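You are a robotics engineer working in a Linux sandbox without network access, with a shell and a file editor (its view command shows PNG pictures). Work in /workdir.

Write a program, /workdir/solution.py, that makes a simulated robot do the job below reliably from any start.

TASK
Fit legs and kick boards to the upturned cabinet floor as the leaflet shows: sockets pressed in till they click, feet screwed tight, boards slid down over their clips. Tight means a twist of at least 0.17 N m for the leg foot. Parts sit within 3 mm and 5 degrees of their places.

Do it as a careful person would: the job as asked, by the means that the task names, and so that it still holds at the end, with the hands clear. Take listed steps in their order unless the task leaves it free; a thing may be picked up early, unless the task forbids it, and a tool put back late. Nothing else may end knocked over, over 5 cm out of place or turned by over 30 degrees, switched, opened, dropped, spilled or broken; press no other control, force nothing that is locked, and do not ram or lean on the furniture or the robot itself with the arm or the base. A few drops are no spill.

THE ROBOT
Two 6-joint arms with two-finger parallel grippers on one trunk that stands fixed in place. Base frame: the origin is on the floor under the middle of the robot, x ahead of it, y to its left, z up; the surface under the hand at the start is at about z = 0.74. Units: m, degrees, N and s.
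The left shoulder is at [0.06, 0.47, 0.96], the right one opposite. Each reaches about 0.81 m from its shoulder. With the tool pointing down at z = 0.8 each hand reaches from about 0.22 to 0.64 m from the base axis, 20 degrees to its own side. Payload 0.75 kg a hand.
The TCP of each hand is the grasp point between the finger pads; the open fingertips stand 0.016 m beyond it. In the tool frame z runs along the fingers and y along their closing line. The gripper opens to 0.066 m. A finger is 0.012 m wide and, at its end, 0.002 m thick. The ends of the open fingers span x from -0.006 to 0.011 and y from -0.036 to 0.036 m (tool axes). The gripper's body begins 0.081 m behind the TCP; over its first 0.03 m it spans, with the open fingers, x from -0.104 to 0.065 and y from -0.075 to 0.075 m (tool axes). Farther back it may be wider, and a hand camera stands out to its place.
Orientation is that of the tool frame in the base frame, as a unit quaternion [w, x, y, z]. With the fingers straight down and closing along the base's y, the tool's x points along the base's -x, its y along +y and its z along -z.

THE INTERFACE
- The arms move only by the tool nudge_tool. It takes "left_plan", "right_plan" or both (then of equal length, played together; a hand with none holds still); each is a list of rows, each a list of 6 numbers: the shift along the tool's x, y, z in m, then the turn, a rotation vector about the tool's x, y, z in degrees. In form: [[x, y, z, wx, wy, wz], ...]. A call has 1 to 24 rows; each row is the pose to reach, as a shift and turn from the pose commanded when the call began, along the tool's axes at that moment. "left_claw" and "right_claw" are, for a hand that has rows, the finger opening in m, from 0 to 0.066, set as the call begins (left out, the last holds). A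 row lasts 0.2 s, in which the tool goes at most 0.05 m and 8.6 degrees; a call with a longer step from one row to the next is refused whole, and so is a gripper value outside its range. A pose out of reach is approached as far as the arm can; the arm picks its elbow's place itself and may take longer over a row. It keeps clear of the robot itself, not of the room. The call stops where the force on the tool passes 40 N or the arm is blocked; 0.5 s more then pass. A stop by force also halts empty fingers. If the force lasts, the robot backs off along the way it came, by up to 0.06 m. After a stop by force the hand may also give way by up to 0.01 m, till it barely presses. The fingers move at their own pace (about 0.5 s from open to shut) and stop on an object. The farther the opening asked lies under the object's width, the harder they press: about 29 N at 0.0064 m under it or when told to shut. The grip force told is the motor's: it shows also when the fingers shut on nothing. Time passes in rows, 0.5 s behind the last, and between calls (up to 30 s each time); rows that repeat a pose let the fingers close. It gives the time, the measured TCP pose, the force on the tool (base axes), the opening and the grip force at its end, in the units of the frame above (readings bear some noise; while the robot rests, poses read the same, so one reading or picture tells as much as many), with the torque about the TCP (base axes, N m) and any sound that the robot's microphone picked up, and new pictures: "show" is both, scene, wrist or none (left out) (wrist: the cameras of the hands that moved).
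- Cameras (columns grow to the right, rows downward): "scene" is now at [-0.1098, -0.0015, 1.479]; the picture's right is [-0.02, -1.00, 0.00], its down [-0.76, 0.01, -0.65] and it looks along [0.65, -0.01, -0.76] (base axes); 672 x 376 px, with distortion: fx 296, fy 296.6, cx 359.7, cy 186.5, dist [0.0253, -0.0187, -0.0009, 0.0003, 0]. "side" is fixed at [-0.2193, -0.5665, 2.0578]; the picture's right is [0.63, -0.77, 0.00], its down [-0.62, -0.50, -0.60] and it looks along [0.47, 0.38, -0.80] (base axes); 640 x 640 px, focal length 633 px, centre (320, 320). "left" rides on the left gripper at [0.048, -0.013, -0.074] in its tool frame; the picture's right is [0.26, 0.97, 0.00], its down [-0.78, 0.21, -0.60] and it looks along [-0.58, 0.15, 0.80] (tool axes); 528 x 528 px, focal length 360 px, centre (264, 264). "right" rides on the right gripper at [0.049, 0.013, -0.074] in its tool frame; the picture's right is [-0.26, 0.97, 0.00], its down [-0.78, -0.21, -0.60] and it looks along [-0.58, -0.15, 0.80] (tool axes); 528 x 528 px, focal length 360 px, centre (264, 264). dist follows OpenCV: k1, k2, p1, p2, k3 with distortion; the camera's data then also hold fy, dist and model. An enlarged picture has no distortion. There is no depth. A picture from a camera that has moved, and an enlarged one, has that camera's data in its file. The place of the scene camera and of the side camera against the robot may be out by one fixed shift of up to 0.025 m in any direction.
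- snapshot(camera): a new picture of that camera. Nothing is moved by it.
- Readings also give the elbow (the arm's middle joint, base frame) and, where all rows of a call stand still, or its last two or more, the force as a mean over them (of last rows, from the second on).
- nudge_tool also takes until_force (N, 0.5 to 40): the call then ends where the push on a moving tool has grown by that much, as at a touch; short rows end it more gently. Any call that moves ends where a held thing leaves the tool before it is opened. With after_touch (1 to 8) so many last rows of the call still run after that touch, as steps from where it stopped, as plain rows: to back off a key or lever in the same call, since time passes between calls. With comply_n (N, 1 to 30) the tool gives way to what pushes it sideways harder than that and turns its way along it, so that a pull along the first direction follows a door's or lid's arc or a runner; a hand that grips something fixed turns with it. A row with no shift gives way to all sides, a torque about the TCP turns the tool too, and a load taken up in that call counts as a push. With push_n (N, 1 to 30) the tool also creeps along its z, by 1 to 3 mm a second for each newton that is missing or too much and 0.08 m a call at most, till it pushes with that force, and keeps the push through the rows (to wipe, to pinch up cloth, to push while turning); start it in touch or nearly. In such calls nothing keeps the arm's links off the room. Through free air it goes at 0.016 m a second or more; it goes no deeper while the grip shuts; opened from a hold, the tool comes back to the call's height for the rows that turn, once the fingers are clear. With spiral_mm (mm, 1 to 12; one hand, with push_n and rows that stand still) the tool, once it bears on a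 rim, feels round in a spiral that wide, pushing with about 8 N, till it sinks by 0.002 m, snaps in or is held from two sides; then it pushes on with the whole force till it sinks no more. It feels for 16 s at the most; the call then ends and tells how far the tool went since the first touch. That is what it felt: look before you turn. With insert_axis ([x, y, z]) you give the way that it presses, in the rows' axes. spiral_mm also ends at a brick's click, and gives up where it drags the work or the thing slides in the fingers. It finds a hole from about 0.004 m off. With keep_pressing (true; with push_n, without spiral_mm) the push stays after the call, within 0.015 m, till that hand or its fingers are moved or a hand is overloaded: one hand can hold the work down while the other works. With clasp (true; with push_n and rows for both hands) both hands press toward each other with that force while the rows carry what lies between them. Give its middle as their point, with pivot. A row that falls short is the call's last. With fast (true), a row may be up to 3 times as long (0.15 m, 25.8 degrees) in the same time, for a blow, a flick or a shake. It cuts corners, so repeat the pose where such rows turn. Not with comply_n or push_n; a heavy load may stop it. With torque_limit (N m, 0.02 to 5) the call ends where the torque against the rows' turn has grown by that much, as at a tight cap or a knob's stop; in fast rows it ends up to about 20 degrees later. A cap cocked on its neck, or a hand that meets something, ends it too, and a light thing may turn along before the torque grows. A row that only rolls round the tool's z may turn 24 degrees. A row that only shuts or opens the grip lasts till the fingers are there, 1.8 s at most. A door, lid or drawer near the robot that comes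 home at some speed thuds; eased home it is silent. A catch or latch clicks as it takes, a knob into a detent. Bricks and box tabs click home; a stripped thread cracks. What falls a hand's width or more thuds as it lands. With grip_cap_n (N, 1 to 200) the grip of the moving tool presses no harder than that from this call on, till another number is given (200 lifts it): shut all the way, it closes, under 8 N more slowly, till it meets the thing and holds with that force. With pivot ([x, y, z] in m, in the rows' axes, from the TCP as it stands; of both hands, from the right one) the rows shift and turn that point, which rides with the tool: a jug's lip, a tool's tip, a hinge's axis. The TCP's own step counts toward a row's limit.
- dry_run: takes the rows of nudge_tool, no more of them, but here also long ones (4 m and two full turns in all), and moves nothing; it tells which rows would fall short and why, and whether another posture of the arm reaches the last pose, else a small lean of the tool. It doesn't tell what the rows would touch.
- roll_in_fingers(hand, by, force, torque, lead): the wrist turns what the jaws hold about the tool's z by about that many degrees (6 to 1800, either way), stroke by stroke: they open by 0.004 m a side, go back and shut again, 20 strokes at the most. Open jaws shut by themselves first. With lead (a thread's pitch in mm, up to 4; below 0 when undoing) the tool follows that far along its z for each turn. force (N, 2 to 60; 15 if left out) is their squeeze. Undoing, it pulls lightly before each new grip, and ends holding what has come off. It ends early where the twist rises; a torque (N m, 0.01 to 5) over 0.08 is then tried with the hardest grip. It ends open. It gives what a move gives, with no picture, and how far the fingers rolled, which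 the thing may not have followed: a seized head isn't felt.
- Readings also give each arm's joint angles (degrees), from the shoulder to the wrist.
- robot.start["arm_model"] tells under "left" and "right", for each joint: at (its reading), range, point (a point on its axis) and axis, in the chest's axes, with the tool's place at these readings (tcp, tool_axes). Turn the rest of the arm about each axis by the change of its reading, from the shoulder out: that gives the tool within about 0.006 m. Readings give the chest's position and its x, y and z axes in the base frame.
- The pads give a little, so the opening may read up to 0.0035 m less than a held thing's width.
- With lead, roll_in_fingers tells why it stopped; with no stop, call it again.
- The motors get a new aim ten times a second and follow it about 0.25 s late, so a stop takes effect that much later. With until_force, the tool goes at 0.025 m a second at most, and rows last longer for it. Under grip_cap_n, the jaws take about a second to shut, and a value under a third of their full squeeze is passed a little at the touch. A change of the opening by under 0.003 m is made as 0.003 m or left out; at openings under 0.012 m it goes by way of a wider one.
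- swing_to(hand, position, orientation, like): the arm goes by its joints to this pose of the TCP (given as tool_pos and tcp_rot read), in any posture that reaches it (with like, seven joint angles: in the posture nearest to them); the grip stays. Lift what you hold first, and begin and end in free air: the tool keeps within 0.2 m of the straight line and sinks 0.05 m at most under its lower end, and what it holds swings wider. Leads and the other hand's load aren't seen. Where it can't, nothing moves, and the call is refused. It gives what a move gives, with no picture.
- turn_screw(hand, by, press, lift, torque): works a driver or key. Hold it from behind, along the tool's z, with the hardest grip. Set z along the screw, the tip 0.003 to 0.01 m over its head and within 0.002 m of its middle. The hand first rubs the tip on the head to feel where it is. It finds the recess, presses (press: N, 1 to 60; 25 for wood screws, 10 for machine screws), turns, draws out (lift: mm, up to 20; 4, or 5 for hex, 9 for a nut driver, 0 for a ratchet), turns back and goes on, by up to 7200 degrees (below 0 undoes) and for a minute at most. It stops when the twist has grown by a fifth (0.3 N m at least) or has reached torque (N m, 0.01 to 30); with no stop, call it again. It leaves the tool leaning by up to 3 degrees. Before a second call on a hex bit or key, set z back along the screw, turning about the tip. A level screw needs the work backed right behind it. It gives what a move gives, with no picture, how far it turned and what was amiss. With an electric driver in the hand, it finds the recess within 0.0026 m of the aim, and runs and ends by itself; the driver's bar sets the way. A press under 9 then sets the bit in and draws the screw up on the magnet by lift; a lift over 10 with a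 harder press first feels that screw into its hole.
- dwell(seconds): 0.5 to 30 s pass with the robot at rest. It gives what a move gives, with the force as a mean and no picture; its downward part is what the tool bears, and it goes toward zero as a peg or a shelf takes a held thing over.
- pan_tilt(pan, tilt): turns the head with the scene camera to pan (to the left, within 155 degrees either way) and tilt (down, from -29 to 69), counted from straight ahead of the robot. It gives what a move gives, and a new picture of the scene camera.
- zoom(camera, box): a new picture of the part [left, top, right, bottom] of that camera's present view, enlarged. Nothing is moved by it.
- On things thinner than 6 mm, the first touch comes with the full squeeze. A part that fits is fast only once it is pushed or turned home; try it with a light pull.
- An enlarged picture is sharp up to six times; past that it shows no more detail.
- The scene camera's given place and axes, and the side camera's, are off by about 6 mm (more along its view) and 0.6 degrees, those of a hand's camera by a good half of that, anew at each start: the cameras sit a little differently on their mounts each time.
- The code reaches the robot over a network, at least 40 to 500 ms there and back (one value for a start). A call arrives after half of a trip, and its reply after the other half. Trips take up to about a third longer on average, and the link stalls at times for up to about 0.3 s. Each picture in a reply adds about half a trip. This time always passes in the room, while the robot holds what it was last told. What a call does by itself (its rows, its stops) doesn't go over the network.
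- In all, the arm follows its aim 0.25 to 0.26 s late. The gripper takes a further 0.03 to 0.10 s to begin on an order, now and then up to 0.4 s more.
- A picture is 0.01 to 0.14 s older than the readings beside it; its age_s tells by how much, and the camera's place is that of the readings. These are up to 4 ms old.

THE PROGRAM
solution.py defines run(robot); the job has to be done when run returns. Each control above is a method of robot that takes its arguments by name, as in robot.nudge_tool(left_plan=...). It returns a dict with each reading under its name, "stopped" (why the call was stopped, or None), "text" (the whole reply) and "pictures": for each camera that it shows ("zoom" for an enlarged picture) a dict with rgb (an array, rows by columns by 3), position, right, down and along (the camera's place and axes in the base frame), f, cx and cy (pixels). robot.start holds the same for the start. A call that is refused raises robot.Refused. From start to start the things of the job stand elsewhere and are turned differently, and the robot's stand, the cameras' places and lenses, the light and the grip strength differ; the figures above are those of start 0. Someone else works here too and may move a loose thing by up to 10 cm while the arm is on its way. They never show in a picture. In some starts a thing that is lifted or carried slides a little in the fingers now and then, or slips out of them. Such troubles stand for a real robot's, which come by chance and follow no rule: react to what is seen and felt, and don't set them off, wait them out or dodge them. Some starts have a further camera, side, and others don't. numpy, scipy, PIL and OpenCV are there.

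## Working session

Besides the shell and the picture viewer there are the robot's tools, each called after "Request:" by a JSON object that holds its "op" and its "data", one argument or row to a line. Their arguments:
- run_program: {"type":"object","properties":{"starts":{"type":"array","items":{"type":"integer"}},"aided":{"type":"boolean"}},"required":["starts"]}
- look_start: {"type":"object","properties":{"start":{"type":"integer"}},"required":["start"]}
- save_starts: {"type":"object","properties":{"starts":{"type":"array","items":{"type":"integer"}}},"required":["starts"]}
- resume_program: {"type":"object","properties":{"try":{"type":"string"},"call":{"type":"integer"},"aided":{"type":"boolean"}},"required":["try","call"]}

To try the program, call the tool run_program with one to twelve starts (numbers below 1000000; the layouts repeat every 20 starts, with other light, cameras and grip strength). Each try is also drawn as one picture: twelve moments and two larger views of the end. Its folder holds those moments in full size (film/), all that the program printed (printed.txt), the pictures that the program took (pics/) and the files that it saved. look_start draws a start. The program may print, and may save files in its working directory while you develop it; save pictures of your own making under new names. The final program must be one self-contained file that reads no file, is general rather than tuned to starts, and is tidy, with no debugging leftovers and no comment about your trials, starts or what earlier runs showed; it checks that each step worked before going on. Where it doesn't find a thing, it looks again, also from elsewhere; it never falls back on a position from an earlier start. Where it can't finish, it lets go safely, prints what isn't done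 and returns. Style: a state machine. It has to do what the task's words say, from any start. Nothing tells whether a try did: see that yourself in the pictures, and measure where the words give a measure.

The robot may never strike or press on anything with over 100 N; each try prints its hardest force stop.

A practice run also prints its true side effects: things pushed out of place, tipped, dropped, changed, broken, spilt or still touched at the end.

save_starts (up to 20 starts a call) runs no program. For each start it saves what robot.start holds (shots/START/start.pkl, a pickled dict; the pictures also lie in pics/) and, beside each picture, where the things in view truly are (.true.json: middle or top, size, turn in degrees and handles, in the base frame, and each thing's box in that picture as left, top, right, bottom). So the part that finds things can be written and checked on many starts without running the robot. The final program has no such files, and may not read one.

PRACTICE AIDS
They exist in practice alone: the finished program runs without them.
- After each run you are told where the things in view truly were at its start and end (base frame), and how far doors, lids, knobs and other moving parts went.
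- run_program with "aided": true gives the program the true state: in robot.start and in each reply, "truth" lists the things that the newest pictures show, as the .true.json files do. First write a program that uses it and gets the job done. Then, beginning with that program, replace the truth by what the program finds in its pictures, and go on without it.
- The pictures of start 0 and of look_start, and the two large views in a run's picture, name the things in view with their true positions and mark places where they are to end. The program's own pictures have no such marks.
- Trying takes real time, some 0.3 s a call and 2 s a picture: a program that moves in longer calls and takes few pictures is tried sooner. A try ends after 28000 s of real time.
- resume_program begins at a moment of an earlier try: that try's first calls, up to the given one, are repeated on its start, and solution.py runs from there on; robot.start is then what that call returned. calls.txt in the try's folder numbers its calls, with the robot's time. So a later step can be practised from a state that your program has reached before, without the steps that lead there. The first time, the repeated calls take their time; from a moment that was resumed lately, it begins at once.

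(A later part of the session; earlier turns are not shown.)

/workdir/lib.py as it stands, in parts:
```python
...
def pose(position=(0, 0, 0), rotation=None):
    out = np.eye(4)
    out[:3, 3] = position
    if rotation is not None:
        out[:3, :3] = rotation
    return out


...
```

Request:
{"op": "run_program", "data": {
  "starts": [21,36,33]
}}

```text
start 21: the program ran to its end; ended at 2431 s after 1172 calls; force stops 0; side effects: none; picture: runs/028_start21/film.png
truly, at the start (base frame, m): leg post middle [0.659, 0.301, 0.78], turned 150.0 degrees; leg post middle [0.304, 0.473, 0.78], turned 161.0 degrees; leg post middle [0.672, 0.054, 0.78], turned -18.0 degrees; leg post middle [0.354, 0.584, 0.78], turned 94.0 degrees; kick board clip middle [0.334, 0.314, 0.747], turned -85.0 degrees; kick board clip middle [0.69, 0.476, 0.747], turned 16.0 degrees; kick board clip middle [0.536, 0.482, 0.747], turned -169.0 degrees; kick board clip middle [0.532, 0.632, 0.747], turned -15.0 degrees; long kick board middle [0.413, -0.236, 0.793], turned -7.0 degrees; short kick board middle [0.404, -0.311, 0.793], turned -7.0 degrees; corner trim middle [0.562, -0.398, 0.785], turned -100.0 degrees; leg socket middle [0.439, 0.489, 0.76], turned 63.0 degrees; leg socket middle [0.473, 0.362, 0.76], turned 97.0 degrees; leg socket middle [0.648, 0.125, 0.76], turned -67.0 degrees; leg socket middle [0.579, 0.385, 0.76], turned -45.0 degrees; leg foot middle [0.347, -0.16, 0.76], turned 164.0 degrees
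truly, at the end (base frame, m): leg post middle [0.605, 0.1, 0.803], turned -162.0 degrees; leg post middle [0.429, 0.221, 0.804], turned -162.0 degrees; leg post middle [0.482, 0.06, 0.803], turned -72.0 degrees; leg post middle [0.552, 0.262, 0.803], turned 107.0 degrees; kick board clip middle [0.421, 0.219, 0.795], turned -72.0 degrees; kick board clip middle [0.484, 0.052, 0.808], turned 18.0 degrees; kick board clip middle [0.607, 0.093, 0.794], turned 18.0 degrees; kick board clip middle [0.474, 0.057, 0.794], turned -72.0 degrees; long kick board middle [0.414, 0.142, 0.804], turned -72.0 degrees; short kick board middle [0.565, -0.046, 0.751], turned 16.0 degrees; corner trim middle [0.562, -0.398, 0.785], turned -100.0 degrees; leg socket middle [0.552, 0.262, 0.767], turned 108.0 degrees; leg socket middle [0.605, 0.1, 0.767], turned -72.0 degrees; leg socket middle [0.481, 0.06, 0.767], turned 18.0 degrees; leg socket middle [0.429, 0.222, 0.767], turned 18.0 degrees; leg foot middle [0.552, 0.262, 0.84], turned -171.0 degrees
Not done: 1 x short board, 1 x corner trim

start 36: the program ran to its end; ended at 2317 s after 1107 calls; force stops 0; side effects: leg corner on the floor; picture: runs/028_start36/film.png
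truly, at the start (base frame, m): leg post middle [0.647, 0.107, 0.78], turned 73.0 degrees; leg post middle [0.315, 0.392, 0.78], turned 113.0 degrees; leg post middle [0.55, 0.589, 0.78], turned 152.0 degrees; leg post middle [0.638, 0.315, 0.78], turned -144.0 degrees; kick board clip middle [0.347, 0.31, 0.747], turned 89.0 degrees; kick board clip middle [0.298, 0.576, 0.747], turned -33.0 degrees; kick board clip middle [0.462, 0.534, 0.747], turned -83.0 degrees; kick board clip middle [0.656, 0.411, 0.747], turned 50.0 degrees; long kick board middle [0.418, -0.223, 0.793], turned -6.0 degrees; short kick board middle [0.41, -0.299, 0.793], turned -6.0 degrees; corner trim middle [0.466, -0.421, 0.785], turned 169.0 degrees; leg socket middle [0.515, 0.394, 0.76], turned -1.0 degrees; leg socket middle [0.311, 0.481, 0.76], turned -180.0 degrees; leg socket middle [0.427, 0.327, 0.76], turned 92.0 degrees; leg socket middle [0.429, 0.434, 0.76], turned -162.0 degrees; leg foot middle [0.394, -0.416, 0.759], turned 61.0 degrees
truly, at the end (base frame, m): leg post middle [0.406, 0.022, 0.803], turned -1.0 degrees; leg post middle [0.534, 0.193, 0.804], turned 90.0 degrees; leg post middle [0.405, 0.192, 0.803], turned 179.0 degrees; leg post middle [0.536, 0.022, 0.803], turned -90.0 degrees; kick board clip middle [0.405, 0.014, 0.808], turned -2.0 degrees; kick board clip middle [0.398, 0.022, 0.794], turned -93.0 degrees; kick board clip middle [0.397, 0.192, 0.794], turned -93.0 degrees; kick board clip middle [0.536, 0.013, 0.794], turned -1.0 degrees; long kick board middle [0.365, 0.124, 0.803], turned -90.0 degrees; short kick board middle [0.477, -0.018, 0.803], turned -1.0 degrees; corner trim middle [0.476, -0.523, 0.014], turned -132.0 degrees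; leg socket middle [0.405, 0.192, 0.767], turned 0.0 degrees; leg socket middle [0.535, 0.192, 0.768], turned -180.0 degrees; leg socket middle [0.406, 0.022, 0.767], turned 0.0 degrees; leg socket middle [0.536, 0.022, 0.767], turned 0.0 degrees; leg foot middle [0.533, 0.193, 0.841], turned 170.0 degrees
Not done: 1 x corner trim

start 33: the program ran to its end; ended at 3218 s after 1310 calls; force stops 0; side effects: none; picture: runs/028_start33/film.png
truly, at the start (base frame, m): leg post middle [0.457, 0.337, 0.78], turned 43.0 degrees; leg post middle [0.314, 0.282, 0.78], turned 179.0 degrees; leg post middle [0.651, 0.141, 0.78], turned -41.0 degrees; leg post middle [0.698, 0.439, 0.78], turned -107.0 degrees; kick board clip middle [0.308, 0.376, 0.747], turned -133.0 degrees; kick board clip middle [0.57, 0.478, 0.747], turned 80.0 degrees; kick board clip middle [0.578, 0.289, 0.747], turned 151.0 degrees; kick board clip middle [0.678, 0.335, 0.747], turned 147.0 degrees; long kick board middle [0.412, -0.371, 0.793], turned -5.0 degrees; short kick board middle [0.422, -0.546, 0.785], turned -153.0 degrees; corner trim middle [0.698, -0.476, 0.785], turned 156.0 degrees; leg socket middle [0.347, 0.157, 0.76], turned 88.0 degrees; leg socket middle [0.547, 0.174, 0.76], turned 65.0 degrees; leg socket middle [0.449, 0.149, 0.76], turned -22.0 degrees; leg socket middle [0.471, 0.262, 0.76], turned 0.0 degrees; leg foot middle [0.29, -0.3, 0.76], turned -102.0 degrees
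truly, at the end (base frame, m): leg post middle [0.543, -0.099, 0.827], turned -4.0 degrees; leg post middle [0.417, 0.075, 0.803], turned 87.0 degrees; leg post middle [0.41, -0.096, 0.803], turned -93.0 degrees; leg post middle [0.547, 0.069, 0.803], turned -93.0 degrees; kick board clip middle [0.409, 0.075, 0.794], turned -96.0 degrees; kick board clip middle [0.403, -0.096, 0.794], turned -93.0 degrees; kick board clip middle [0.538, -0.11, 0.796], turned -3.0 degrees; kick board clip middle [0.41, -0.104, 0.808], turned -5.0 degrees; long kick board middle [0.37, -0.015, 0.803], turned -94.0 degrees; short kick board middle [0.48, -0.14, 0.803], turned -3.0 degrees; corner trim middle [0.281, -0.232, 0.754], turned -74.0 degrees; leg socket middle [0.54, -0.101, 0.767], turned -2.0 degrees; leg socket middle [0.417, 0.074, 0.767], turned -2.0 degrees; leg socket middle [0.41, -0.096, 0.767], turned -2.0 degrees; leg socket middle [0.547, 0.069, 0.767], turned 88.0 degrees; leg foot middle [0.417, 0.075, 0.84], turned 120.0 degrees
Not done: 1 x corner trim
```

```bash
cd /workdir; cat > ev.sh <<'EOF'
#!/bin/bash
# ev.sh RUN [from] [to]: main events
awk -F'[][]' -v a=${2:-0} -v b=${3:-99999} '$2>=a && $2<=b' runs/$1/o.txt | grep "^\[[0-9]*\] ==\|>>>\|GONE\|NEW\|!! .*stopped\|thud\|pop\|crack\|set down" | sed 's/ real=[0-9/]*//; s/ mem=[0-9]*//; s/; the commanded pose.*//; s/>>> Setback://' | cut -c1-130
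EOF
cat > rg.sh <<'EOF'
#!/bin/bash
# rg.sh RUN from to: full log
awk -F'[][]' -v a=$2 -v b=$3 '$2>=a && $2<=b' runs/$1/o.txt | grep -v "free\|floor \[.*\] 0\.[0-9]*$" | sed 's/ real=[0-9/]*//; s/; the commanded pose.*//; s/  */ /g' | cut -c1-130
EOF
chmod +x ev.sh rg.sh; ./ev.sh 028_start36 | grep -v "== \(socket\|post\|clip\)" | head -40; tail -1 runs/028_start36/o.txt; grep mem= runs/028_start36/o.txt | tail -1
```

```text
[66]   NEW [] missing []
[333]  the clip stuck on its way down.
[334]   set down at [352.  95. 758.]
[346] == inspect t=677
[441] == foot #12 right at [ 395. -412.  759.] tilt 0 cost 0.0 t=860
[448]   set down at [287. -55. 740.]
[460] == foot #12 left at [287. -55. 759.] tilt 0 cost 0.0 t=899
[489] == fasten t=962
[539]    !! nudge_tool None stopped in row 4 (left hand): the held thing left the tool
[542]  the foot was not made out on its post.
[549] == inspect t=1083
[561]   NEW [('foot', 662, -153, 0.85, 'up'), ('foot', 707, -321, 0.81, 'up'), ('foot', 541, -374, 0.8, 'up')] missing []
[561] == fasten t=1093
[592] == foot #13 right at [ 707. -321.  759.] tilt 35 cost 0.6 t=1162
[614] == fasten t=1207
[701] == foot #14 right at [ 541. -374.  759.] tilt 55 cost 2.0 t=1422
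[725] == fasten t=1470
[783] == foot #15 right at [ 662. -153.  759.] tilt 35 cost 0.7 t=1590
[807] == fasten t=1637
[865] == long board #16 right at [ 417. -219.  793.] tilt 30 cost 0.5 t=1762
[900] == short board #17 right at [ 411. -295.  793.] tilt 20 cost 0.2 t=1825
[934] == corner trim #18 right at [ 467. -417.  785.] tilt 5 cost 0.1 t=1885
[997]    !! nudge_tool thud, thud None
[998]    !! nudge_tool thud None
[1004] == fasten t=2044
[1015]  the corner trim is not home.
[1021] == inspect t=2076
[1027] == fasten t=2087
[1037]  the corner trim is not home.
[1043] == inspect t=2117
[1061]   NEW [('corner', 732, 265, 0.44, 'LYING')] missing []
[1061] == corner trim #18 left at [732. 265. 754.] tilt 45 cost 11.8 t=2145
[1063]  a corner trim is not where it was.
[1075]   NEW [('corner', 739, -13, 0.42, 'LYING')] missing []
[1075]  no corner trim was found that a hand can fit.
[1083]   NEW [('corner', 735, 173, 0.44, 'LYING')] missing []
[1083]  no corner trim was found that a hand can fit.
[1091]   NEW [('corner', 739, -13, 0.42, 'LYING')] missing []
[1091]  no corner trim was found that a hand can fit.
[1099]   NEW [('corner', 735, 173, 0.44, 'LYING')] missing []
[1107] END t=2191 real=4388/3700
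[1061] == corner trim #18 left at [732. 265. 754.] tilt 45 cost 11.8 t=2145 real=3775/3552 mem=861
```

```bash
cd /workdir && ./rg.sh 028_start36 865 1003 | head -120
```

```text
[865] == long board #16 right at [ 417. -219. 793.] tilt 30 cost 0.5 t=1762 mem=861
[867] seen [ 0.4 -0.3 0. 0. 0. -0. ] 0.73
[872] in hand [ 0.32 1.02 1.22 -0.62 -0.37 -0.62] gap 15.6 0.95
[875] in hand [-0.12 -0.19 -0.05 0.09 0.41 0.16] gap 15.6 0.95
[876] guide clip [ 0.4 1.5 -0.9] [ 0. 0. -1.5] 0.74
[879] in hand [-0.04 -0.04 0.1 0.02 -0.09 -0. ] gap 15.6 0.95
[880] guide clip [0.3 0.5 0.6] [ 0. 0. -1.3] 0.81
[880] entry [ 0.37 0.99 -0.14 -0.12] tilt 30 [ 59. 54. 44. 16. 58. 139.]
[881] to 0.0 F0: [-3.1 -2.3 -5.6 -0.7 0.3 0.3] [ 0. -0. -1.]
[882] to 0.0 F0: [ 0.9 -1. -0.8 -0.1 0. -0.1] [ 1. 1. -1.]
[883] to -5.5 F1: [ 0.9 -1.5 -8.6 -0.4 0.1 -0.1] [-2. -2. -1.]
[884] in hand [-0.37 -0.08 0.19 -0.05 0.38 0.13] gap 15.6 0.91
[885] to -5.5 F1: [ 2.7 3.8 2.3 0.9 -0.3 -0.2] [-2. -1. 4.]
[886] in hand [-4.24 -0.67 -2.63 0.39 -4.18 0.4 ] gap 15.6 0.90
[887] to -6.7 F3: [ -1.2 0.9 -15.4 -0.6 0.2 0.3] [ 2. 6. -2.]
[888] in hand [-3.89 0.22 -3.97 -0.14 -4.64 0.03] gap 15.6 0.87
[889] to -39.7 F0: [ 0.1 1.3 -39.5 0.2 0. 0.1] [-0. -0. -1.]
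[890] to -42.3 F0: [ 0.2 1.1 -42.1 0.2 0. 0.1] [ 0. 2. -1.]
[891] to -42.3 F3: [ 0.5 0.7 -43.5 -0. 0. 0.2] [-3. -6. 4.]
[892] to 0.0 F0: [ 0.4 0.7 -43.5 -0. 0.2 0.3] [-2. -3. 3.]
[895] gauge long board -0.8 0.92
[900] == short board #17 right at [ 411. -295. 793.] tilt 20 cost 0.2 t=1825 mem=861
[902] seen [ 0.4 -0.3 0. 0. 0. 0.1] 0.81
[909] in hand [-0.49 -0.79 -0.48 1.01 0.33 -0.16] gap 15.6 0.91
[911] in hand [ 0.7 0.14 -0.25 -0.11 -0.17 -0.05] gap 15.6 0.88
[912] guide clip [-0.5 -0. -0.3] [ 0. 0. -0.8] 0.69
[915] in hand [-0.7 0.02 0.24 -0. 0.15 0.08] gap 15.6 0.93
[916] guide clip [ 0.2 0.4 -1.1] [ 0. 0. -1.9] 0.67
[916] entry [-0.18 0.17 -0.7 -0.31] tilt 20 [ 53. 50. 45. -19. 72. 53.]
[917] to 0.0 F0: [-0. -2.5 -4.9 -0.5 0.3 0.1] [-1. -0. -1.]
[918] to 0.0 F0: [-0.3 -0.9 0.4 -0.1 0.3 -0.1] [-1. -1. -1.]
[919] to -5.5 F1: [ 0.3 -0. -7.8 0.1 -0. 0.1] [-0. 1. -0.]
[920] in hand [ 0.78 0.06 -0.37 -0.1 0.3 -0.21] gap 15.6 0.86
[921] to -5.5 F1: [-0.1 0.5 -7.4 0.3 0.1 -0.1] [ 1. 0. -1.]
[922] in hand [-0.11 0.06 0.08 -0.05 0.01 0.05] gap 15.6 0.88
[923] to -27.6 F0: [ 0.5 1.1 -26. 0.3 -0.1 -0.2] [-0. 0. 0.]
[924] to -43.6 F0: [ 0.4 -0.2 -41.9 0.3 -0.1 -0.5] [ 1. -0. 2.]
[925] to -43.6 F3: [ 0.4 -0.4 -42.8 0.2 -0.1 -0.4] [ 0. -1. 5.]
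[926] to 0.0 F0: [ 0.1 -0.5 -42.8 0.1 -0. -0.5] [-2. -2. -0.]
[929] gauge short board -1.3 0.90
[934] == corner trim #18 right at [ 467. -417. 785.] tilt 5 cost 0.1 t=1885 mem=861
[936] seen [ 0.2 -0.4 0. 0. 0. 1. ] 0.76
[941] in hand [-0.86 -1.25 0.8 0.79 0.22 0.22] gap 26.6 0.73
[944] in hand [-0. 0.11 -0.07 -0.07 -0.01 -0.13] gap 26.6 0.74
[945] guide long board [ 0.9 3.5 -1.5] [0. 0. 0.1] 0.83
[947] in hand [ 0.06 -0.06 -0.17 0.05 -0.06 0.09] gap 26.6 0.74
[948] guide short board [-1.4 1.7 -0.6] [ 0. 0. -0.8] 0.83
[948] entry [ 0.66 2.03 -1.02 -0.58] tilt 5 [ 58. 42. 49. -7. 87. -125.]
[949] to 0.0 F0: [ 0.2 -1. 0.8 -0.3 0. -0.4] [3. 4. 0.]
[950] to -5.5 F1: [ 0.5 0.6 -0.2 0.6 -0.4 0.2] [2. 3. 8.]
[951] to -5.5 F1: [-0.7 1.4 -0. 0.7 -0.2 0.4] [2. 3. 4.]
[952] to -5.5 F1: [-0.5 0.5 -0.1 0.6 -0.1 0.2] [0. 1. 2.]
[953] to -5.5 F1: [-0.5 0.4 -0.1 0.6 -0.1 -0.3] [2. 2. 4.]
[954] to -5.5 F1: [-0.2 0.5 -0.2 0.7 -0.2 0.2] [1. 2. 6.]
[955] to -5.5 F1: [ 0.1 0.1 -0.1 0.6 -0.2 -0.1] [1. 3. 6.]
[956] to -5.5 F1: [ 0.7 1.2 2. 0.8 -0.3 0.2] [0. 1. 1.]
[957] to -5.5 F1: [-1.3 -1.7 0. 0.6 -0.1 -0.1] [ 0. -2. 3.]
[958] to 10.0 F0: [ 0.1 -0.6 17.5 0.7 -0.2 0.2] [-2. -4. -2.]
[960] in hand [-1.46 0.83 -0.17 -0.63 -0.86 0.01] gap 26.6 0.75
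[961] guide long board [ 1. 3.2 -1.4] [0. 0. 0.1] 0.86
[963] in hand [ 0.11 -0.08 -0.12 0.04 0. 0.2 ] gap 26.6 0.70
[964] guide short board [-1.3 1.8 -0.7] [ 0. 0. -0.8] 0.85
[964] entry [ 0.71 2.1 -1.07 -0.59] tilt 6 [ 58. 41. 51. -8. 85. -125.]
[965] to 0.0 F0: [ 2.4 -2.1 10.6 0.6 -0.2 -0.3] [-1. -3. -1.]
[966] to 0.0 F0: [ 0.5 1. 6.8 0.5 -0.3 -0. ] [0. 0. 1.]
[967] to -5.5 F1: [ 1. 1.3 -0.3 0.5 -0.4 0.3] [-0. 1. 9.]
[968] to -5.5 F1: [ 0.1 0.2 -0.3 0.4 -0.2 -0.2] [2. 2. 9.]
[969] to -5.5 F1: [ 1.2 1.7 -0.1 0.4 -0.3 -0.1] [ 1. 2. 10.]
[970] to -5.5 F1: [-0.7 0.7 -0.2 0.8 -0.3 0.1] [ 1. 3. 10.]
[971] to -5.5 F1: [-0.2 -0.7 -0.2 0.4 -0.2 0.1] [ 1. 2. 10.]
[972] to -5.5 F1: [-1.4 -0.8 0.2 0.5 -0.1 0.1] [1. 2. 9.]
[973] to -5.5 F1: [ 0.8 0.8 -0.1 0.4 -0.2 -0.1] [-1. -1. 5.]
[974] to -5.5 F1: [-0.3 -0.8 0.1 0.5 -0.4 -0.1] [ 1. 3. 10.]
[975] to 10.0 F0: [ 0. -0.4 14.6 0.3 -0.2 0.3] [-3. -6. -2.]
[977] in hand [-2.22 0.74 -0.59 -0.49 -1.53 -0.25] gap 26.6 0.73
[978] guide long board [ 1.1 3.3 -1.5] [0. 0. 0.1] 0.85
[980] in hand [ 0.06 -0.14 0.01 0.09 0.06 0.06] gap 26.6 0.73
[981] guide short board [-1.5 1.8 -0.6] [ 0. 0. -0.9] 0.86
[981] entry [ 0.79 2.08 -1.04 -0.68] tilt 7 [ 58. 40. 53. -9. 83. -124.]
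[982] to 0.0 F0: [ 1.4 -2. 7.1 0.3 -0.1 0. ] [-0. 1. 1.]
[983] to 0.0 F0: [ 0.5 -1.5 2. 0.1 -0. -0.1] [0. 0. 2.]
[984] to -5.5 F1: [ 2. 1.4 -0.5 0.4 -0.6 0. ] [ 1. -0. 14.]
[985] to -5.5 F1: [ 2.7 0.6 -0.7 0.5 -0.6 -0.1] [-1. -3. 12.]
[986] to -5.5 F1: [-1.4 0.8 -0.3 0.4 -0.3 0.2] [-0. 0. 14.]
[987] to -5.5 F1: [-1.1 1.3 -0.4 0.2 -0.3 0.1] [-0. 0. 15.]
[988] to -5.5 F1: [ 1.9 -0.9 -1.6 0.3 -0.4 -0.3] [-2. -4. 8.]
[989] to -5.6 F3: [ 4.1 -0.9 -1.9 0.5 -0.5 -0.5] [ 1. 0. 13.]
[990] to -5.5 F1: [ 3.6 -3. -3.3 0.3 -0.7 -0.2] [ 3. 2. 12.]
[991] to -7.3 F3: [ 4. -4.1 -5.9 0.1 -0.3 -0.4] [ 2. 0. 10.]
[992] to -25.9 F0: [ -4.6 -3.9 -32.3 -0.6 0.5 0.2] [1. 1. 0.]
[993] to -52.3 F0: [ -6.7 -2.5 -57.8 -0.4 0.6 0.1] [-1. -1. 2.]
[994] to -73.0 F0: [-10.1 -2.1 -72.1 -0.6 0.7 0.2] [-4. -5. 9.]
[995] to -73.0 F3: [-16.9 -1.8 -75. -0.3 0.3 0.4] [-1. -0. 12.]
[996] to 0.0 F0: [-18.1 -2. -75.1 -0.4 0.3 0.1] [1. 0. 8.]
[997] !! nudge_tool thud, thud None
[998] !! nudge_tool thud None
[999] gauge corner trim 17.9 0.45
```

```bash
cd /workdir && ./ev.sh 028_start21 | grep -v "== \(socket\|post\|clip\)" | head -32; ./ev.sh 028_start33 | grep -v "== \(socket\|post\|clip\)" | head -50
```

```text
[65]   NEW [('strip', 513, -160, 0.29, 'up')] missing []
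[67]  a socket is not where it was.
[79]   NEW [('socket', 408, 303, 0.79, 'up')] missing []
[399] == foot #12 left at [ 344. -161.  759.] tilt 40 cost 2.8 t=766
[421] == fasten t=811
[479] == foot #13 right at [ 550. -160.  767.] tilt 30 cost 0.5 t=936
[504] == fasten t=985
[590] == foot #14 right at [ 472. -162.  767.] tilt 50 cost 1.5 t=1209
[614] == fasten t=1258
[672] == foot #15 right at [ 677. -185.  759.] tilt 35 cost 1.2 t=1379
[675] == foot #15 right at [ 675. -185.  760.] tilt 34 cost 1.2 t=1386
[696] == fasten t=1426
[758] == long board #16 right at [ 416. -238.  785.] tilt 30 cost 0.9 t=1562
[761] == long board #16 right at [ 410. -236.  793.] tilt 30 cost 0.8 t=1571
[776]  the clip was not made out past the long board.
[777]   set down at [282. 120. 740.]
[789] == inspect t=1626
[800] == long board #16 left at [277. 120. 785.] tilt 0 cost 0.0 t=1649
[830] == short board #17 right at [ 407. -315.  785.] tilt 20 cost 0.3 t=1701
[832] == short board #17 right at [ 400. -311.  793.] tilt 20 cost 0.3 t=1706
[864]   GONE [('strip', [513.0, -160.0], np.float64(0.55))]
[870]   NEW [('strip', 514, -171, 0.59, 'up')] missing []
[870] == inspect t=1764
[891]   NEW [('short ', 494, -87, 0.67, 'LYING')] missing []
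[891] == short board #17 right at [494. -87. 751.] tilt 35 cost 3.7 t=1798
[899]   set down at [296.  -0. 740.]
[912] == short board #17 right at [301.  -0. 785.] tilt 30 cost 0.9 t=1859
[915] == short board #17 right at [306.   7. 785.] tilt 30 cost 0.9 t=1868
[949] == fasten t=1933
[959]  the short board is not home.
[965] == inspect t=1964
[983]   NEW [('short ', 539, -77, 0.67, 'LYING')] missing []
[66]   NEW [('strip', 454, -282, 0.48, 'up')] missing []
[107]  the floor was not made out past the socket.
[108]   set down at [468.  57. 758.]
[121] == inspect t=286
[277]   set down at [276.  57. 740.]
[444]   set down at [348. -31. 758.]
[492]   set down at [341. -37. 758.]
[531] == foot #12 right at [ 706. -321.  759.] tilt 35 cost 0.6 t=1269
[554] == fasten t=1324
[622]    !! nudge_tool None stopped in row 17 (left hand): the held thing left the tool
[647] == foot #13 right at [ 570. -287.  767.] tilt 5 cost 0.0 t=1584
[668] == fasten t=1628
[734] == foot #14 right at [ 641. -234.  759.] tilt 15 cost 0.1 t=1782
[736]  a foot is not where it was.
[748]   NEW [('foot', 664, -299, 0.43, 'LYING')] missing []
[748] == foot #14 right at [ 289. -299.  759.] tilt 15 cost 0.1 t=1801
[770] == fasten t=1856
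[828] == foot #15 right at [ 664. -299.  758.] tilt 24 cost 1.0 t=1991
[830] == foot #15 right at [ 662. -299.  758.] tilt 24 cost 1.9 t=1998
[854] == fasten t=2049
[914] == long board #16 right at [ 418. -373.  785.] tilt 0 cost 0.0 t=2190
[916] == long board #16 right at [ 412. -368.  793.] tilt 0 cost 0.0 t=2196
[961] == fasten t=2285
[975] == short board #17 right at [ 423. -543.  785.] tilt 0 cost 0.3 t=2314
[1010]  the short board stuck on its way down.
[1011]   set down at [272.  57. 740.]
[1023] == inspect t=2425
[1034] == short board #17 right at [276.  57. 785.] tilt 5 cost 0.9 t=2452
[1067]  the short board stuck on its way down.
[1068]   set down at [272.   9. 740.]
[1081] == inspect t=2569
[1092] == short board #17 right at [276.   9. 785.] tilt 10 cost 0.1 t=2594
[1122]  the short board stuck on its way down.
[1123]   set down at [272.  -3. 740.]
[1136] == inspect t=2704
[1147] == short board #17 right at [276.  -3. 785.] tilt 10 cost 0.4 t=2730
[1186] == corner trim #18 right at [ 698. -472.  785.] tilt 20 cost 0.2 t=2814
[1226] == inspect t=2907
[1242]   NEW [('corner', 707, 174, 0.45, 'LYING')] missing []
[1242] == corner trim #18 left at [707. 174. 754.] tilt 45 cost 11.1 t=2927
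[1244]  a corner trim is not where it was.
[1256]   NEW [('corner', 708, 156, 0.45, 'LYING')] missing []
[1256] == corner trim #18 left at [708. 156. 754.] tilt 40 cost 13.0 t=2978
[1259]  no corner trim was found that a hand can fit.
[1272]   NEW [('corner', 716, 13, 0.46, 'LYING')] missing []
[1272]  no corner trim was found that a hand can fit.
[1280]   NEW [('corner', 273, -228, 0.52, 'LYING')] missing []
[1280]  no corner trim was found that a hand can fit.
[1288]   NEW [('corner', 708, 156, 0.46, 'LYING')] missing []
[1288] == corner trim #18 left at [708. 156. 754.] tilt 45 cost 13.6 t=3062
```

```bash
cd /workdir && ./rg.sh 028_start21 761 865 | grep -v "to 0.0 F0" | head -75
```

```text
[761] seen [-6.7 2.5 8. 0. 0. -0.3] 0.74
[761] == long board #16 right at [ 410. -236. 793.] tilt 30 cost 0.8 t=1571 mem=855
[763] seen [-0.1 0. 0. 0. 0. 0. ] 0.77
[768] in hand [ 3.97 -0.67 -3.81 1. 0.16 -0.71] gap 15.5 0.77
[771] in hand [-1.18 -0.04 1.02 -0.09 0.02 -0.03] gap 15.5 0.75
[772] guide clip [0.1 0.6 0.1] [ 0. 0. -1.4] 0.91
[775] in hand [-0.5 0.09 0.38 -0.08 0. 0.05] gap 15.5 0.78
[776] >>> Setback: the clip was not made out past the long board.
[777] set down at [282. 120. 740.]
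[779] in hand [-0.23 -0.02 0.33 -0.05 -0.04 0. ] gap 15.5 0.78
[782] to -2.5 F0: [ 1. 0.9 0.6 0.2 -0. -0.1] [-1. -1. 4.]
[789] == inspect t=1626 mem=855
[791] gauge long board nan 0.17
[793] gauge clip 0.4 0.86
[795] gauge clip -0.3 0.82
[800] == long board #16 left at [277. 120. 785.] tilt 0 cost 0.0 t=1649 mem=855
[802] seen [ 1. 3.7 0. 0. 0. -0.2] 0.72
[807] in hand [-1.73 0.91 0.81 -0.39 -0.34 0.03] gap 15.5 0.91
[809] in hand [ 0.12 -0.03 -0.38 -0.04 0.15 -0.05] gap 15.5 0.88
[810] guide clip [-0.6 0.5 1.8] [ 0. 0. -0.9] 0.88
[812] in hand [ 0.22 -0.01 -0.5 -0.09 0.12 -0.06] gap 15.5 0.88
[813] guide clip [-0. 0.5 -0.3] [ 0. 0. -1.] 0.76
[813] entry [-0.33 0.49 0.73 0.11] tilt 1 [-49. 27. 87. 0. 66. 40.]
[816] to -5.5 F1: [ 0. 1.2 -6.8 0.1 -0.2 -0.2] [ 0. -0. -1.]
[817] in hand [-0.31 -0.02 0.71 0.18 -0.18 0.08] gap 15.5 0.81
[818] to -5.5 F1: [ 0.9 0.9 -6.8 0.1 -0.1 -0.3] [ 1. -0. -0.]
[819] in hand [ 0.17 0.03 -0.17 -0.05 0.13 -0.11] gap 15.5 0.84
[820] to -26.7 F0: [ 0.4 -0. -26.1 0.2 -0.2 0. ] [ 0. 0. -1.]
[821] to -45.1 F0: [ 0.7 -0.3 -45.1 0.2 -0.3 -0. ] [ 1. -2. -0.]
[822] to -45.1 F3: [ 0.7 -0.4 -45.3 0.1 -0.3 0. ] [-0. 1. 6.]
[826] gauge long board -0.6 0.77
[830] == short board #17 right at [ 407. -315. 785.] tilt 20 cost 0.3 t=1701 mem=856
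[832] seen [-7.6 3.5 8. 0. 0. 0. ] 0.74
[832] == short board #17 right at [ 400. -311. 793.] tilt 20 cost 0.3 t=1706 mem=856
[834] seen [ 1. 0.1 0. 0. 0. -0. ] 0.73
[839] in hand [-1.17 -0.47 -1.21 1.24 1.08 -0.09] gap 15.5 0.82
[841] in hand [ 0.1 -0.21 1.29 -0.33 -0.78 -0.27] gap 15.5 0.88
[842] guide clip [-1.1 -0. 0.1] [0. 0. 0.1] 0.67
[844] in hand [-0.08 0.03 -0.07 0. 0.06 0.04] gap 15.5 0.92
[845] guide clip [ 0.5 0.6 -1.1] [0. 0. 0.3] 0.68
[845] entry [-0.33 0.24 -0.48 -0.23] tilt 21 [ 52. 49. 47. -17. 70. 59.]
[848] to -5.5 F1: [ 7.5 -6.2 -9.3 -0.3 -0.2 -0.7] [ 1. 2. -1.]
[849] in hand [19.63 0.14 -9.86 -1.2 19.15 -0.55] gap 15.5 0.81
[850] to -5.5 F1: [ 10. -9. -18.2 -1.5 0.6 -1.7] [ 1. 0. -1.]
[851] in hand [ 0.08 0.12 -0.12 -0. 0.03 0.12] gap 15.5 0.79
[852] to -5.5 F1: [ 9.5 -14.4 -20.8 -1.8 0.6 -1.8] [-0. -0. -1.]
[853] in hand [-1.23 -0.95 0.7 0.35 -0.57 -1.16] gap 15.5 0.71
[854] to -40.2 F0: [ 10.8 -9.6 -44.1 -1.4 -0.4 -1.2] [-2. -1. 5.]
[855] to -44.3 F3: [ 14.5 -7.1 -44.1 -0.7 -0.7 -0.6] [-5. 1. 14.]
[859] gauge short board nan 0.17
[864] GONE [('strip', [513.0, -160.0], np.float64(0.55))]
```

```bash
cd /workdir && ./rg.sh 028_start33 916 1068 | grep -v "to 0.0 F0" | head -90
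```

```text
[916] seen [-5.6 4.8 8. 0. 0. -0.5] 0.67
[916] == long board #16 right at [ 412. -368. 793.] tilt 0 cost 0.0 t=2196 mem=892
[918] seen [-0.1 -0.6 0. 0. 0. 0.1] 0.66
[923] in hand [ 5.04 -0.13 2.46 0.24 0.31 0.08] gap 15.5 0.96
[926] in hand [-1.41 0.01 0. -0. -0.28 -0.1 ] gap 15.5 0.97
[927] guide clip [ 0.3 0.6 -0.9] [ 0. 0. -0.8] 0.75
[929] in hand [ 4.26 -0.04 -0.01 0.02 0.87 0.27] gap 15.5 0.92
[930] guide clip [ 0.4 0.3 -1.3] [ 0. 0. -0.7] 0.71
[930] entry [ 0.36 0.48 -1.13 -0.01] tilt 1 [ 54. 39. 66. 3. 76. 142.]
[933] to -5.5 F1: [-0.3 0.2 -5.3 0.1 0.1 0.2] [0. 1. 0.]
[934] in hand [ 2.72 0.29 -0.02 -0.22 -1.13 -0.13] gap 15.5 0.95
[935] to -7.4 F3: [-2.2 3.9 -9.4 -0.4 0.3 0.2] [1. 2. 1.]
[936] in hand [-3.04 0.44 -0.73 -0.14 -3.6 -0.27] gap 15.5 0.97
[937] to -5.5 F1: [ 0.9 -0.4 -5.8 -0. -0. 0.1] [0. 2. 1.]
[938] in hand [ 0.44 -0.07 0.4 0.08 -2.22 0.08] gap 15.5 0.96
[939] to -6.4 F3: [-0.5 3.1 -9.1 -0.1 0.2 0.4] [2. 4. 6.]
[940] in hand [-4.37 0.11 0.21 -0.11 -3.78 -0.19] gap 15.5 0.95
[941] to -5.5 F1: [ 1.5 1. -5.1 0.3 -0. -0.3] [0. 2. 1.]
[942] in hand [ 1.7 -0.16 1.47 0.09 -2.07 0.27] gap 15.5 0.94
[943] to -6.5 F3: [-0.2 5.9 -9.4 0.1 0.3 0.2] [0. 2. 6.]
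[944] in hand [ 2.6 0.06 1.2 0. -3.98 -0.22] gap 15.5 0.88
[945] to -5.5 F1: [ 1.8 -3. -5.6 0.3 0.2 -0.4] [-1. -1. 1.]
[946] in hand [-2.94 0.02 0.32 0.13 -3.25 0.17] gap 15.5 0.88
[947] to -5.5 F1: [ 0.1 -1. -7.2 -0.1 0.1 0.1] [ 0. 1. -0.]
[948] in hand [-0.01 0.01 0.1 0.02 -0.82 -0.14] gap 15.5 0.83
[949] to -5.5 F1: [-0.6 -2.1 -8.6 -0.3 0.2 0.3] [ 1. 0. -0.]
[950] in hand [ 2.6 -0.01 1.26 -0.06 0.28 0.08] gap 15.5 0.87
[951] to -28.5 F0: [ 2. -5.1 -32.3 -0.2 0.7 -0.5] [-1. -1. -2.]
[952] to -42.5 F0: [ 2.3 -2.5 -42.5 -0. 0.3 -0.2] [-0. 0. 1.]
[953] to -42.5 F3: [ 2.4 -2.2 -42.7 0.1 0.2 -0.2] [-1. 0. 6.]
[957] gauge long board 6.8 0.70
[961] == fasten t=2285 mem=892
[961] tamp #16 right tilt 0
[966] to -6.8 F5: [ 0.4 0. -6.5 0.3 0. -0.2] [-0. -1. 8.]
[967] to -6.8 F10: [ 0.5 0. -6.5 0.2 0.1 -0.1] [-1. 1. 13.]
[971] gauge long board nan 0.57
[975] == short board #17 right at [ 423. -543. 785.] tilt 0 cost 0.3 t=2314 mem=892
[978] seen [1.1 0.4 0. 0. 0. 0.1] 0.85
[983] in hand [-2.39 0.81 2.4 -0.56 0.08 0.04] gap 15.5 0.86
[986] in hand [-0.98 0.01 0.01 0.02 0.28 -0.02] gap 15.5 0.90
[987] guide clip [ 1.1 0.7 -2.6] [ 0. 0. -1.2] 0.63
[989] in hand [ 3.36 0. -0.27 0.06 -0.15 0.04] gap 15.5 0.91
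[990] guide clip [ 0.6 0. -0.2] [0. 0. 0.5] 0.75
[990] entry [ 0.86 0.37 -1.39 0.22] tilt 1 [34. 36. 68. 3. 76. 32.]
[993] to -5.5 F1: [ 3.1 -4.9 -5.5 -0.2 -0. -0.1] [ 1. -5. 1.]
[994] in hand [ 7.06 -2.64 4.57 0.81 11.68 -5.68] gap 16.9 0.50
[995] to -5.5 F1: [-0.7 6.2 -5.5 0.5 0.3 -1. ] [-0. -3. 1.]
[996] in hand [ 8.43 -0.05 -5.39 0.05 1.58 -2.9 ] gap 17.3 0.81
[997] to -5.5 F1: [ 1.7 7.4 -7.5 0.5 0.3 -1.4] [-1. -4. 0.]
[998] in hand [ 5.75 1.69 -4.62 1.49 2.94 6.83] gap 15.5 0.87
[999] to -5.5 F1: [ 2.2 9.6 -5.7 1.6 0.2 1.3] [ 0. 0. -2.]
[1000] in hand [-0.08 0.35 1.68 -0.63 0.65 0.55] gap 15.5 0.92
[1001] to -5.5 F1: [ 3.9 8.3 -6.9 1.3 0.2 0.8] [ 0. 0. -1.]
[1002] in hand [ 1.79 0.14 -4.55 1. -0.24 -0.36] gap 15.5 0.87
[1003] to -7.3 F3: [ -3.1 10.2 -18.6 0.3 1.6 0.3] [-4. -4. -2.]
[1004] in hand [ 0.89 -0.76 -2.67 1.28 0.33 0.02] gap 15.5 0.85
[1005] to -37.1 F0: [ 3.8 10.6 -34. 1.7 0.1 0.7] [-4. -2. 5.]
[1006] to -41.0 F0: [ 5. 10.8 -33.8 1.7 -0.2 0.8] [-4. -2. 9.]
[1007] to -41.0 F4: [ 5.5 11.2 -33.6 1.9 -0.4 0.9] [-2. -1. 14.]
[1008] to -41.0 F9: [ 5.5 10.9 -33.7 1.8 -0.4 0.8] [-2. -2. 16.]
[1009] to -41.0 F3: [ 9.3 12.7 -36.4 1. 0.3 0.4] [-10. -8. 14.]
[1010] >>> Setback: the short board stuck on its way down.
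[1011] set down at [272. 57. 740.]
[1014] in hand [-1.94 -0.53 1.68 -0.03 -1.2 0.95] gap 15.5 0.89
[1016] to -2.5 F0: [-0.1 -0.7 3.8 0.1 0. -0.1] [-3. -7. 8.]
[1023] == inspect t=2425 mem=892
[1025] gauge short board nan 0.14
[1027] gauge clip 0.3 0.83
[1029] gauge clip 1.6 0.84
[1034] == short board #17 right at [276. 57. 785.] tilt 5 cost 0.9 t=2452 mem=892
[1037] seen [-0.6 2.9 0. 0. 0. -0.2] 0.76
[1044] in hand [-0.78 0.49 2.43 -0.26 0.54 0.02] gap 15.5 0.96
[1047] in hand [ 4.24 -0.01 0.72 -0.09 -0.19 -0.07] gap 15.5 0.94
[1048] guide clip [ 1.8 0.9 -2.7] [ 0. 0. -0.5] 0.62
[1050] in hand [-1.96 0. 1.12 -0.29 -0.17 -0.12] gap 15.5 0.92
[1051] guide clip [-0.7 0.5 -0.8] [ 0. 0. -0.7] 0.73
[1051] entry [ 0.56 0.75 -1.77 0.12] tilt 5 [34. 41. 59. 6. 84. 35.]
[1054] to -5.5 F1: [ 2.8 -4.5 -6.6 -0.1 0.1 -0.2] [ 0. -5. 1.]
[1055] in hand [17.61 -3.48 3.2 1.5 18.16 -4.61] gap 17.3 0.57
[1056] to -5.5 F1: [ 1.2 6. -10.6 0.3 0.8 -1.6] [ 0. -2. 1.]
[1057] in hand [-4. 2.23 0.41 -0.66 -1.29 3.3 ] gap 15.5 0.84
[1058] to -5.5 F1: [-1.2 6.6 -9.7 0.8 0.8 -1.9] [-2. -2. 5.]
[1059] in hand [ 1.59 0.58 -0.44 -0.27 -2.36 1.3 ] gap 15.5 0.91
[1060] to -27.2 F0: [ -2.2 13. -18. 1.2 0.1 -1.6] [-6. -5. 17.]
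[1061] to -38.0 F0: [ -3.7 13.7 -22.8 1.5 0.2 -1.6] [-11. -8. 21.]
[1062] to -38.0 F4: [ -5.1 12.9 -28.7 1.3 0.6 -1.7] [-7. -5. 22.]
[1063] to -40.5 F0: [ -4.6 13.4 -28.6 1.4 0.3 -1.6] [-10. -6. 21.]
[1064] to -40.5 F4: [ -4.1 13.8 -29.3 1.5 0.2 -1.6] [-7. -6. 22.]
[1065] to -40.5 F9: [ -4.1 13. -30.3 1.3 0.5 -1.7] [-6. -5. 25.]
[1066] to -40.5 F3: [ -3.6 11.8 -31.9 0.8 0.6 -2.5] [-13. -14. 23.]
```

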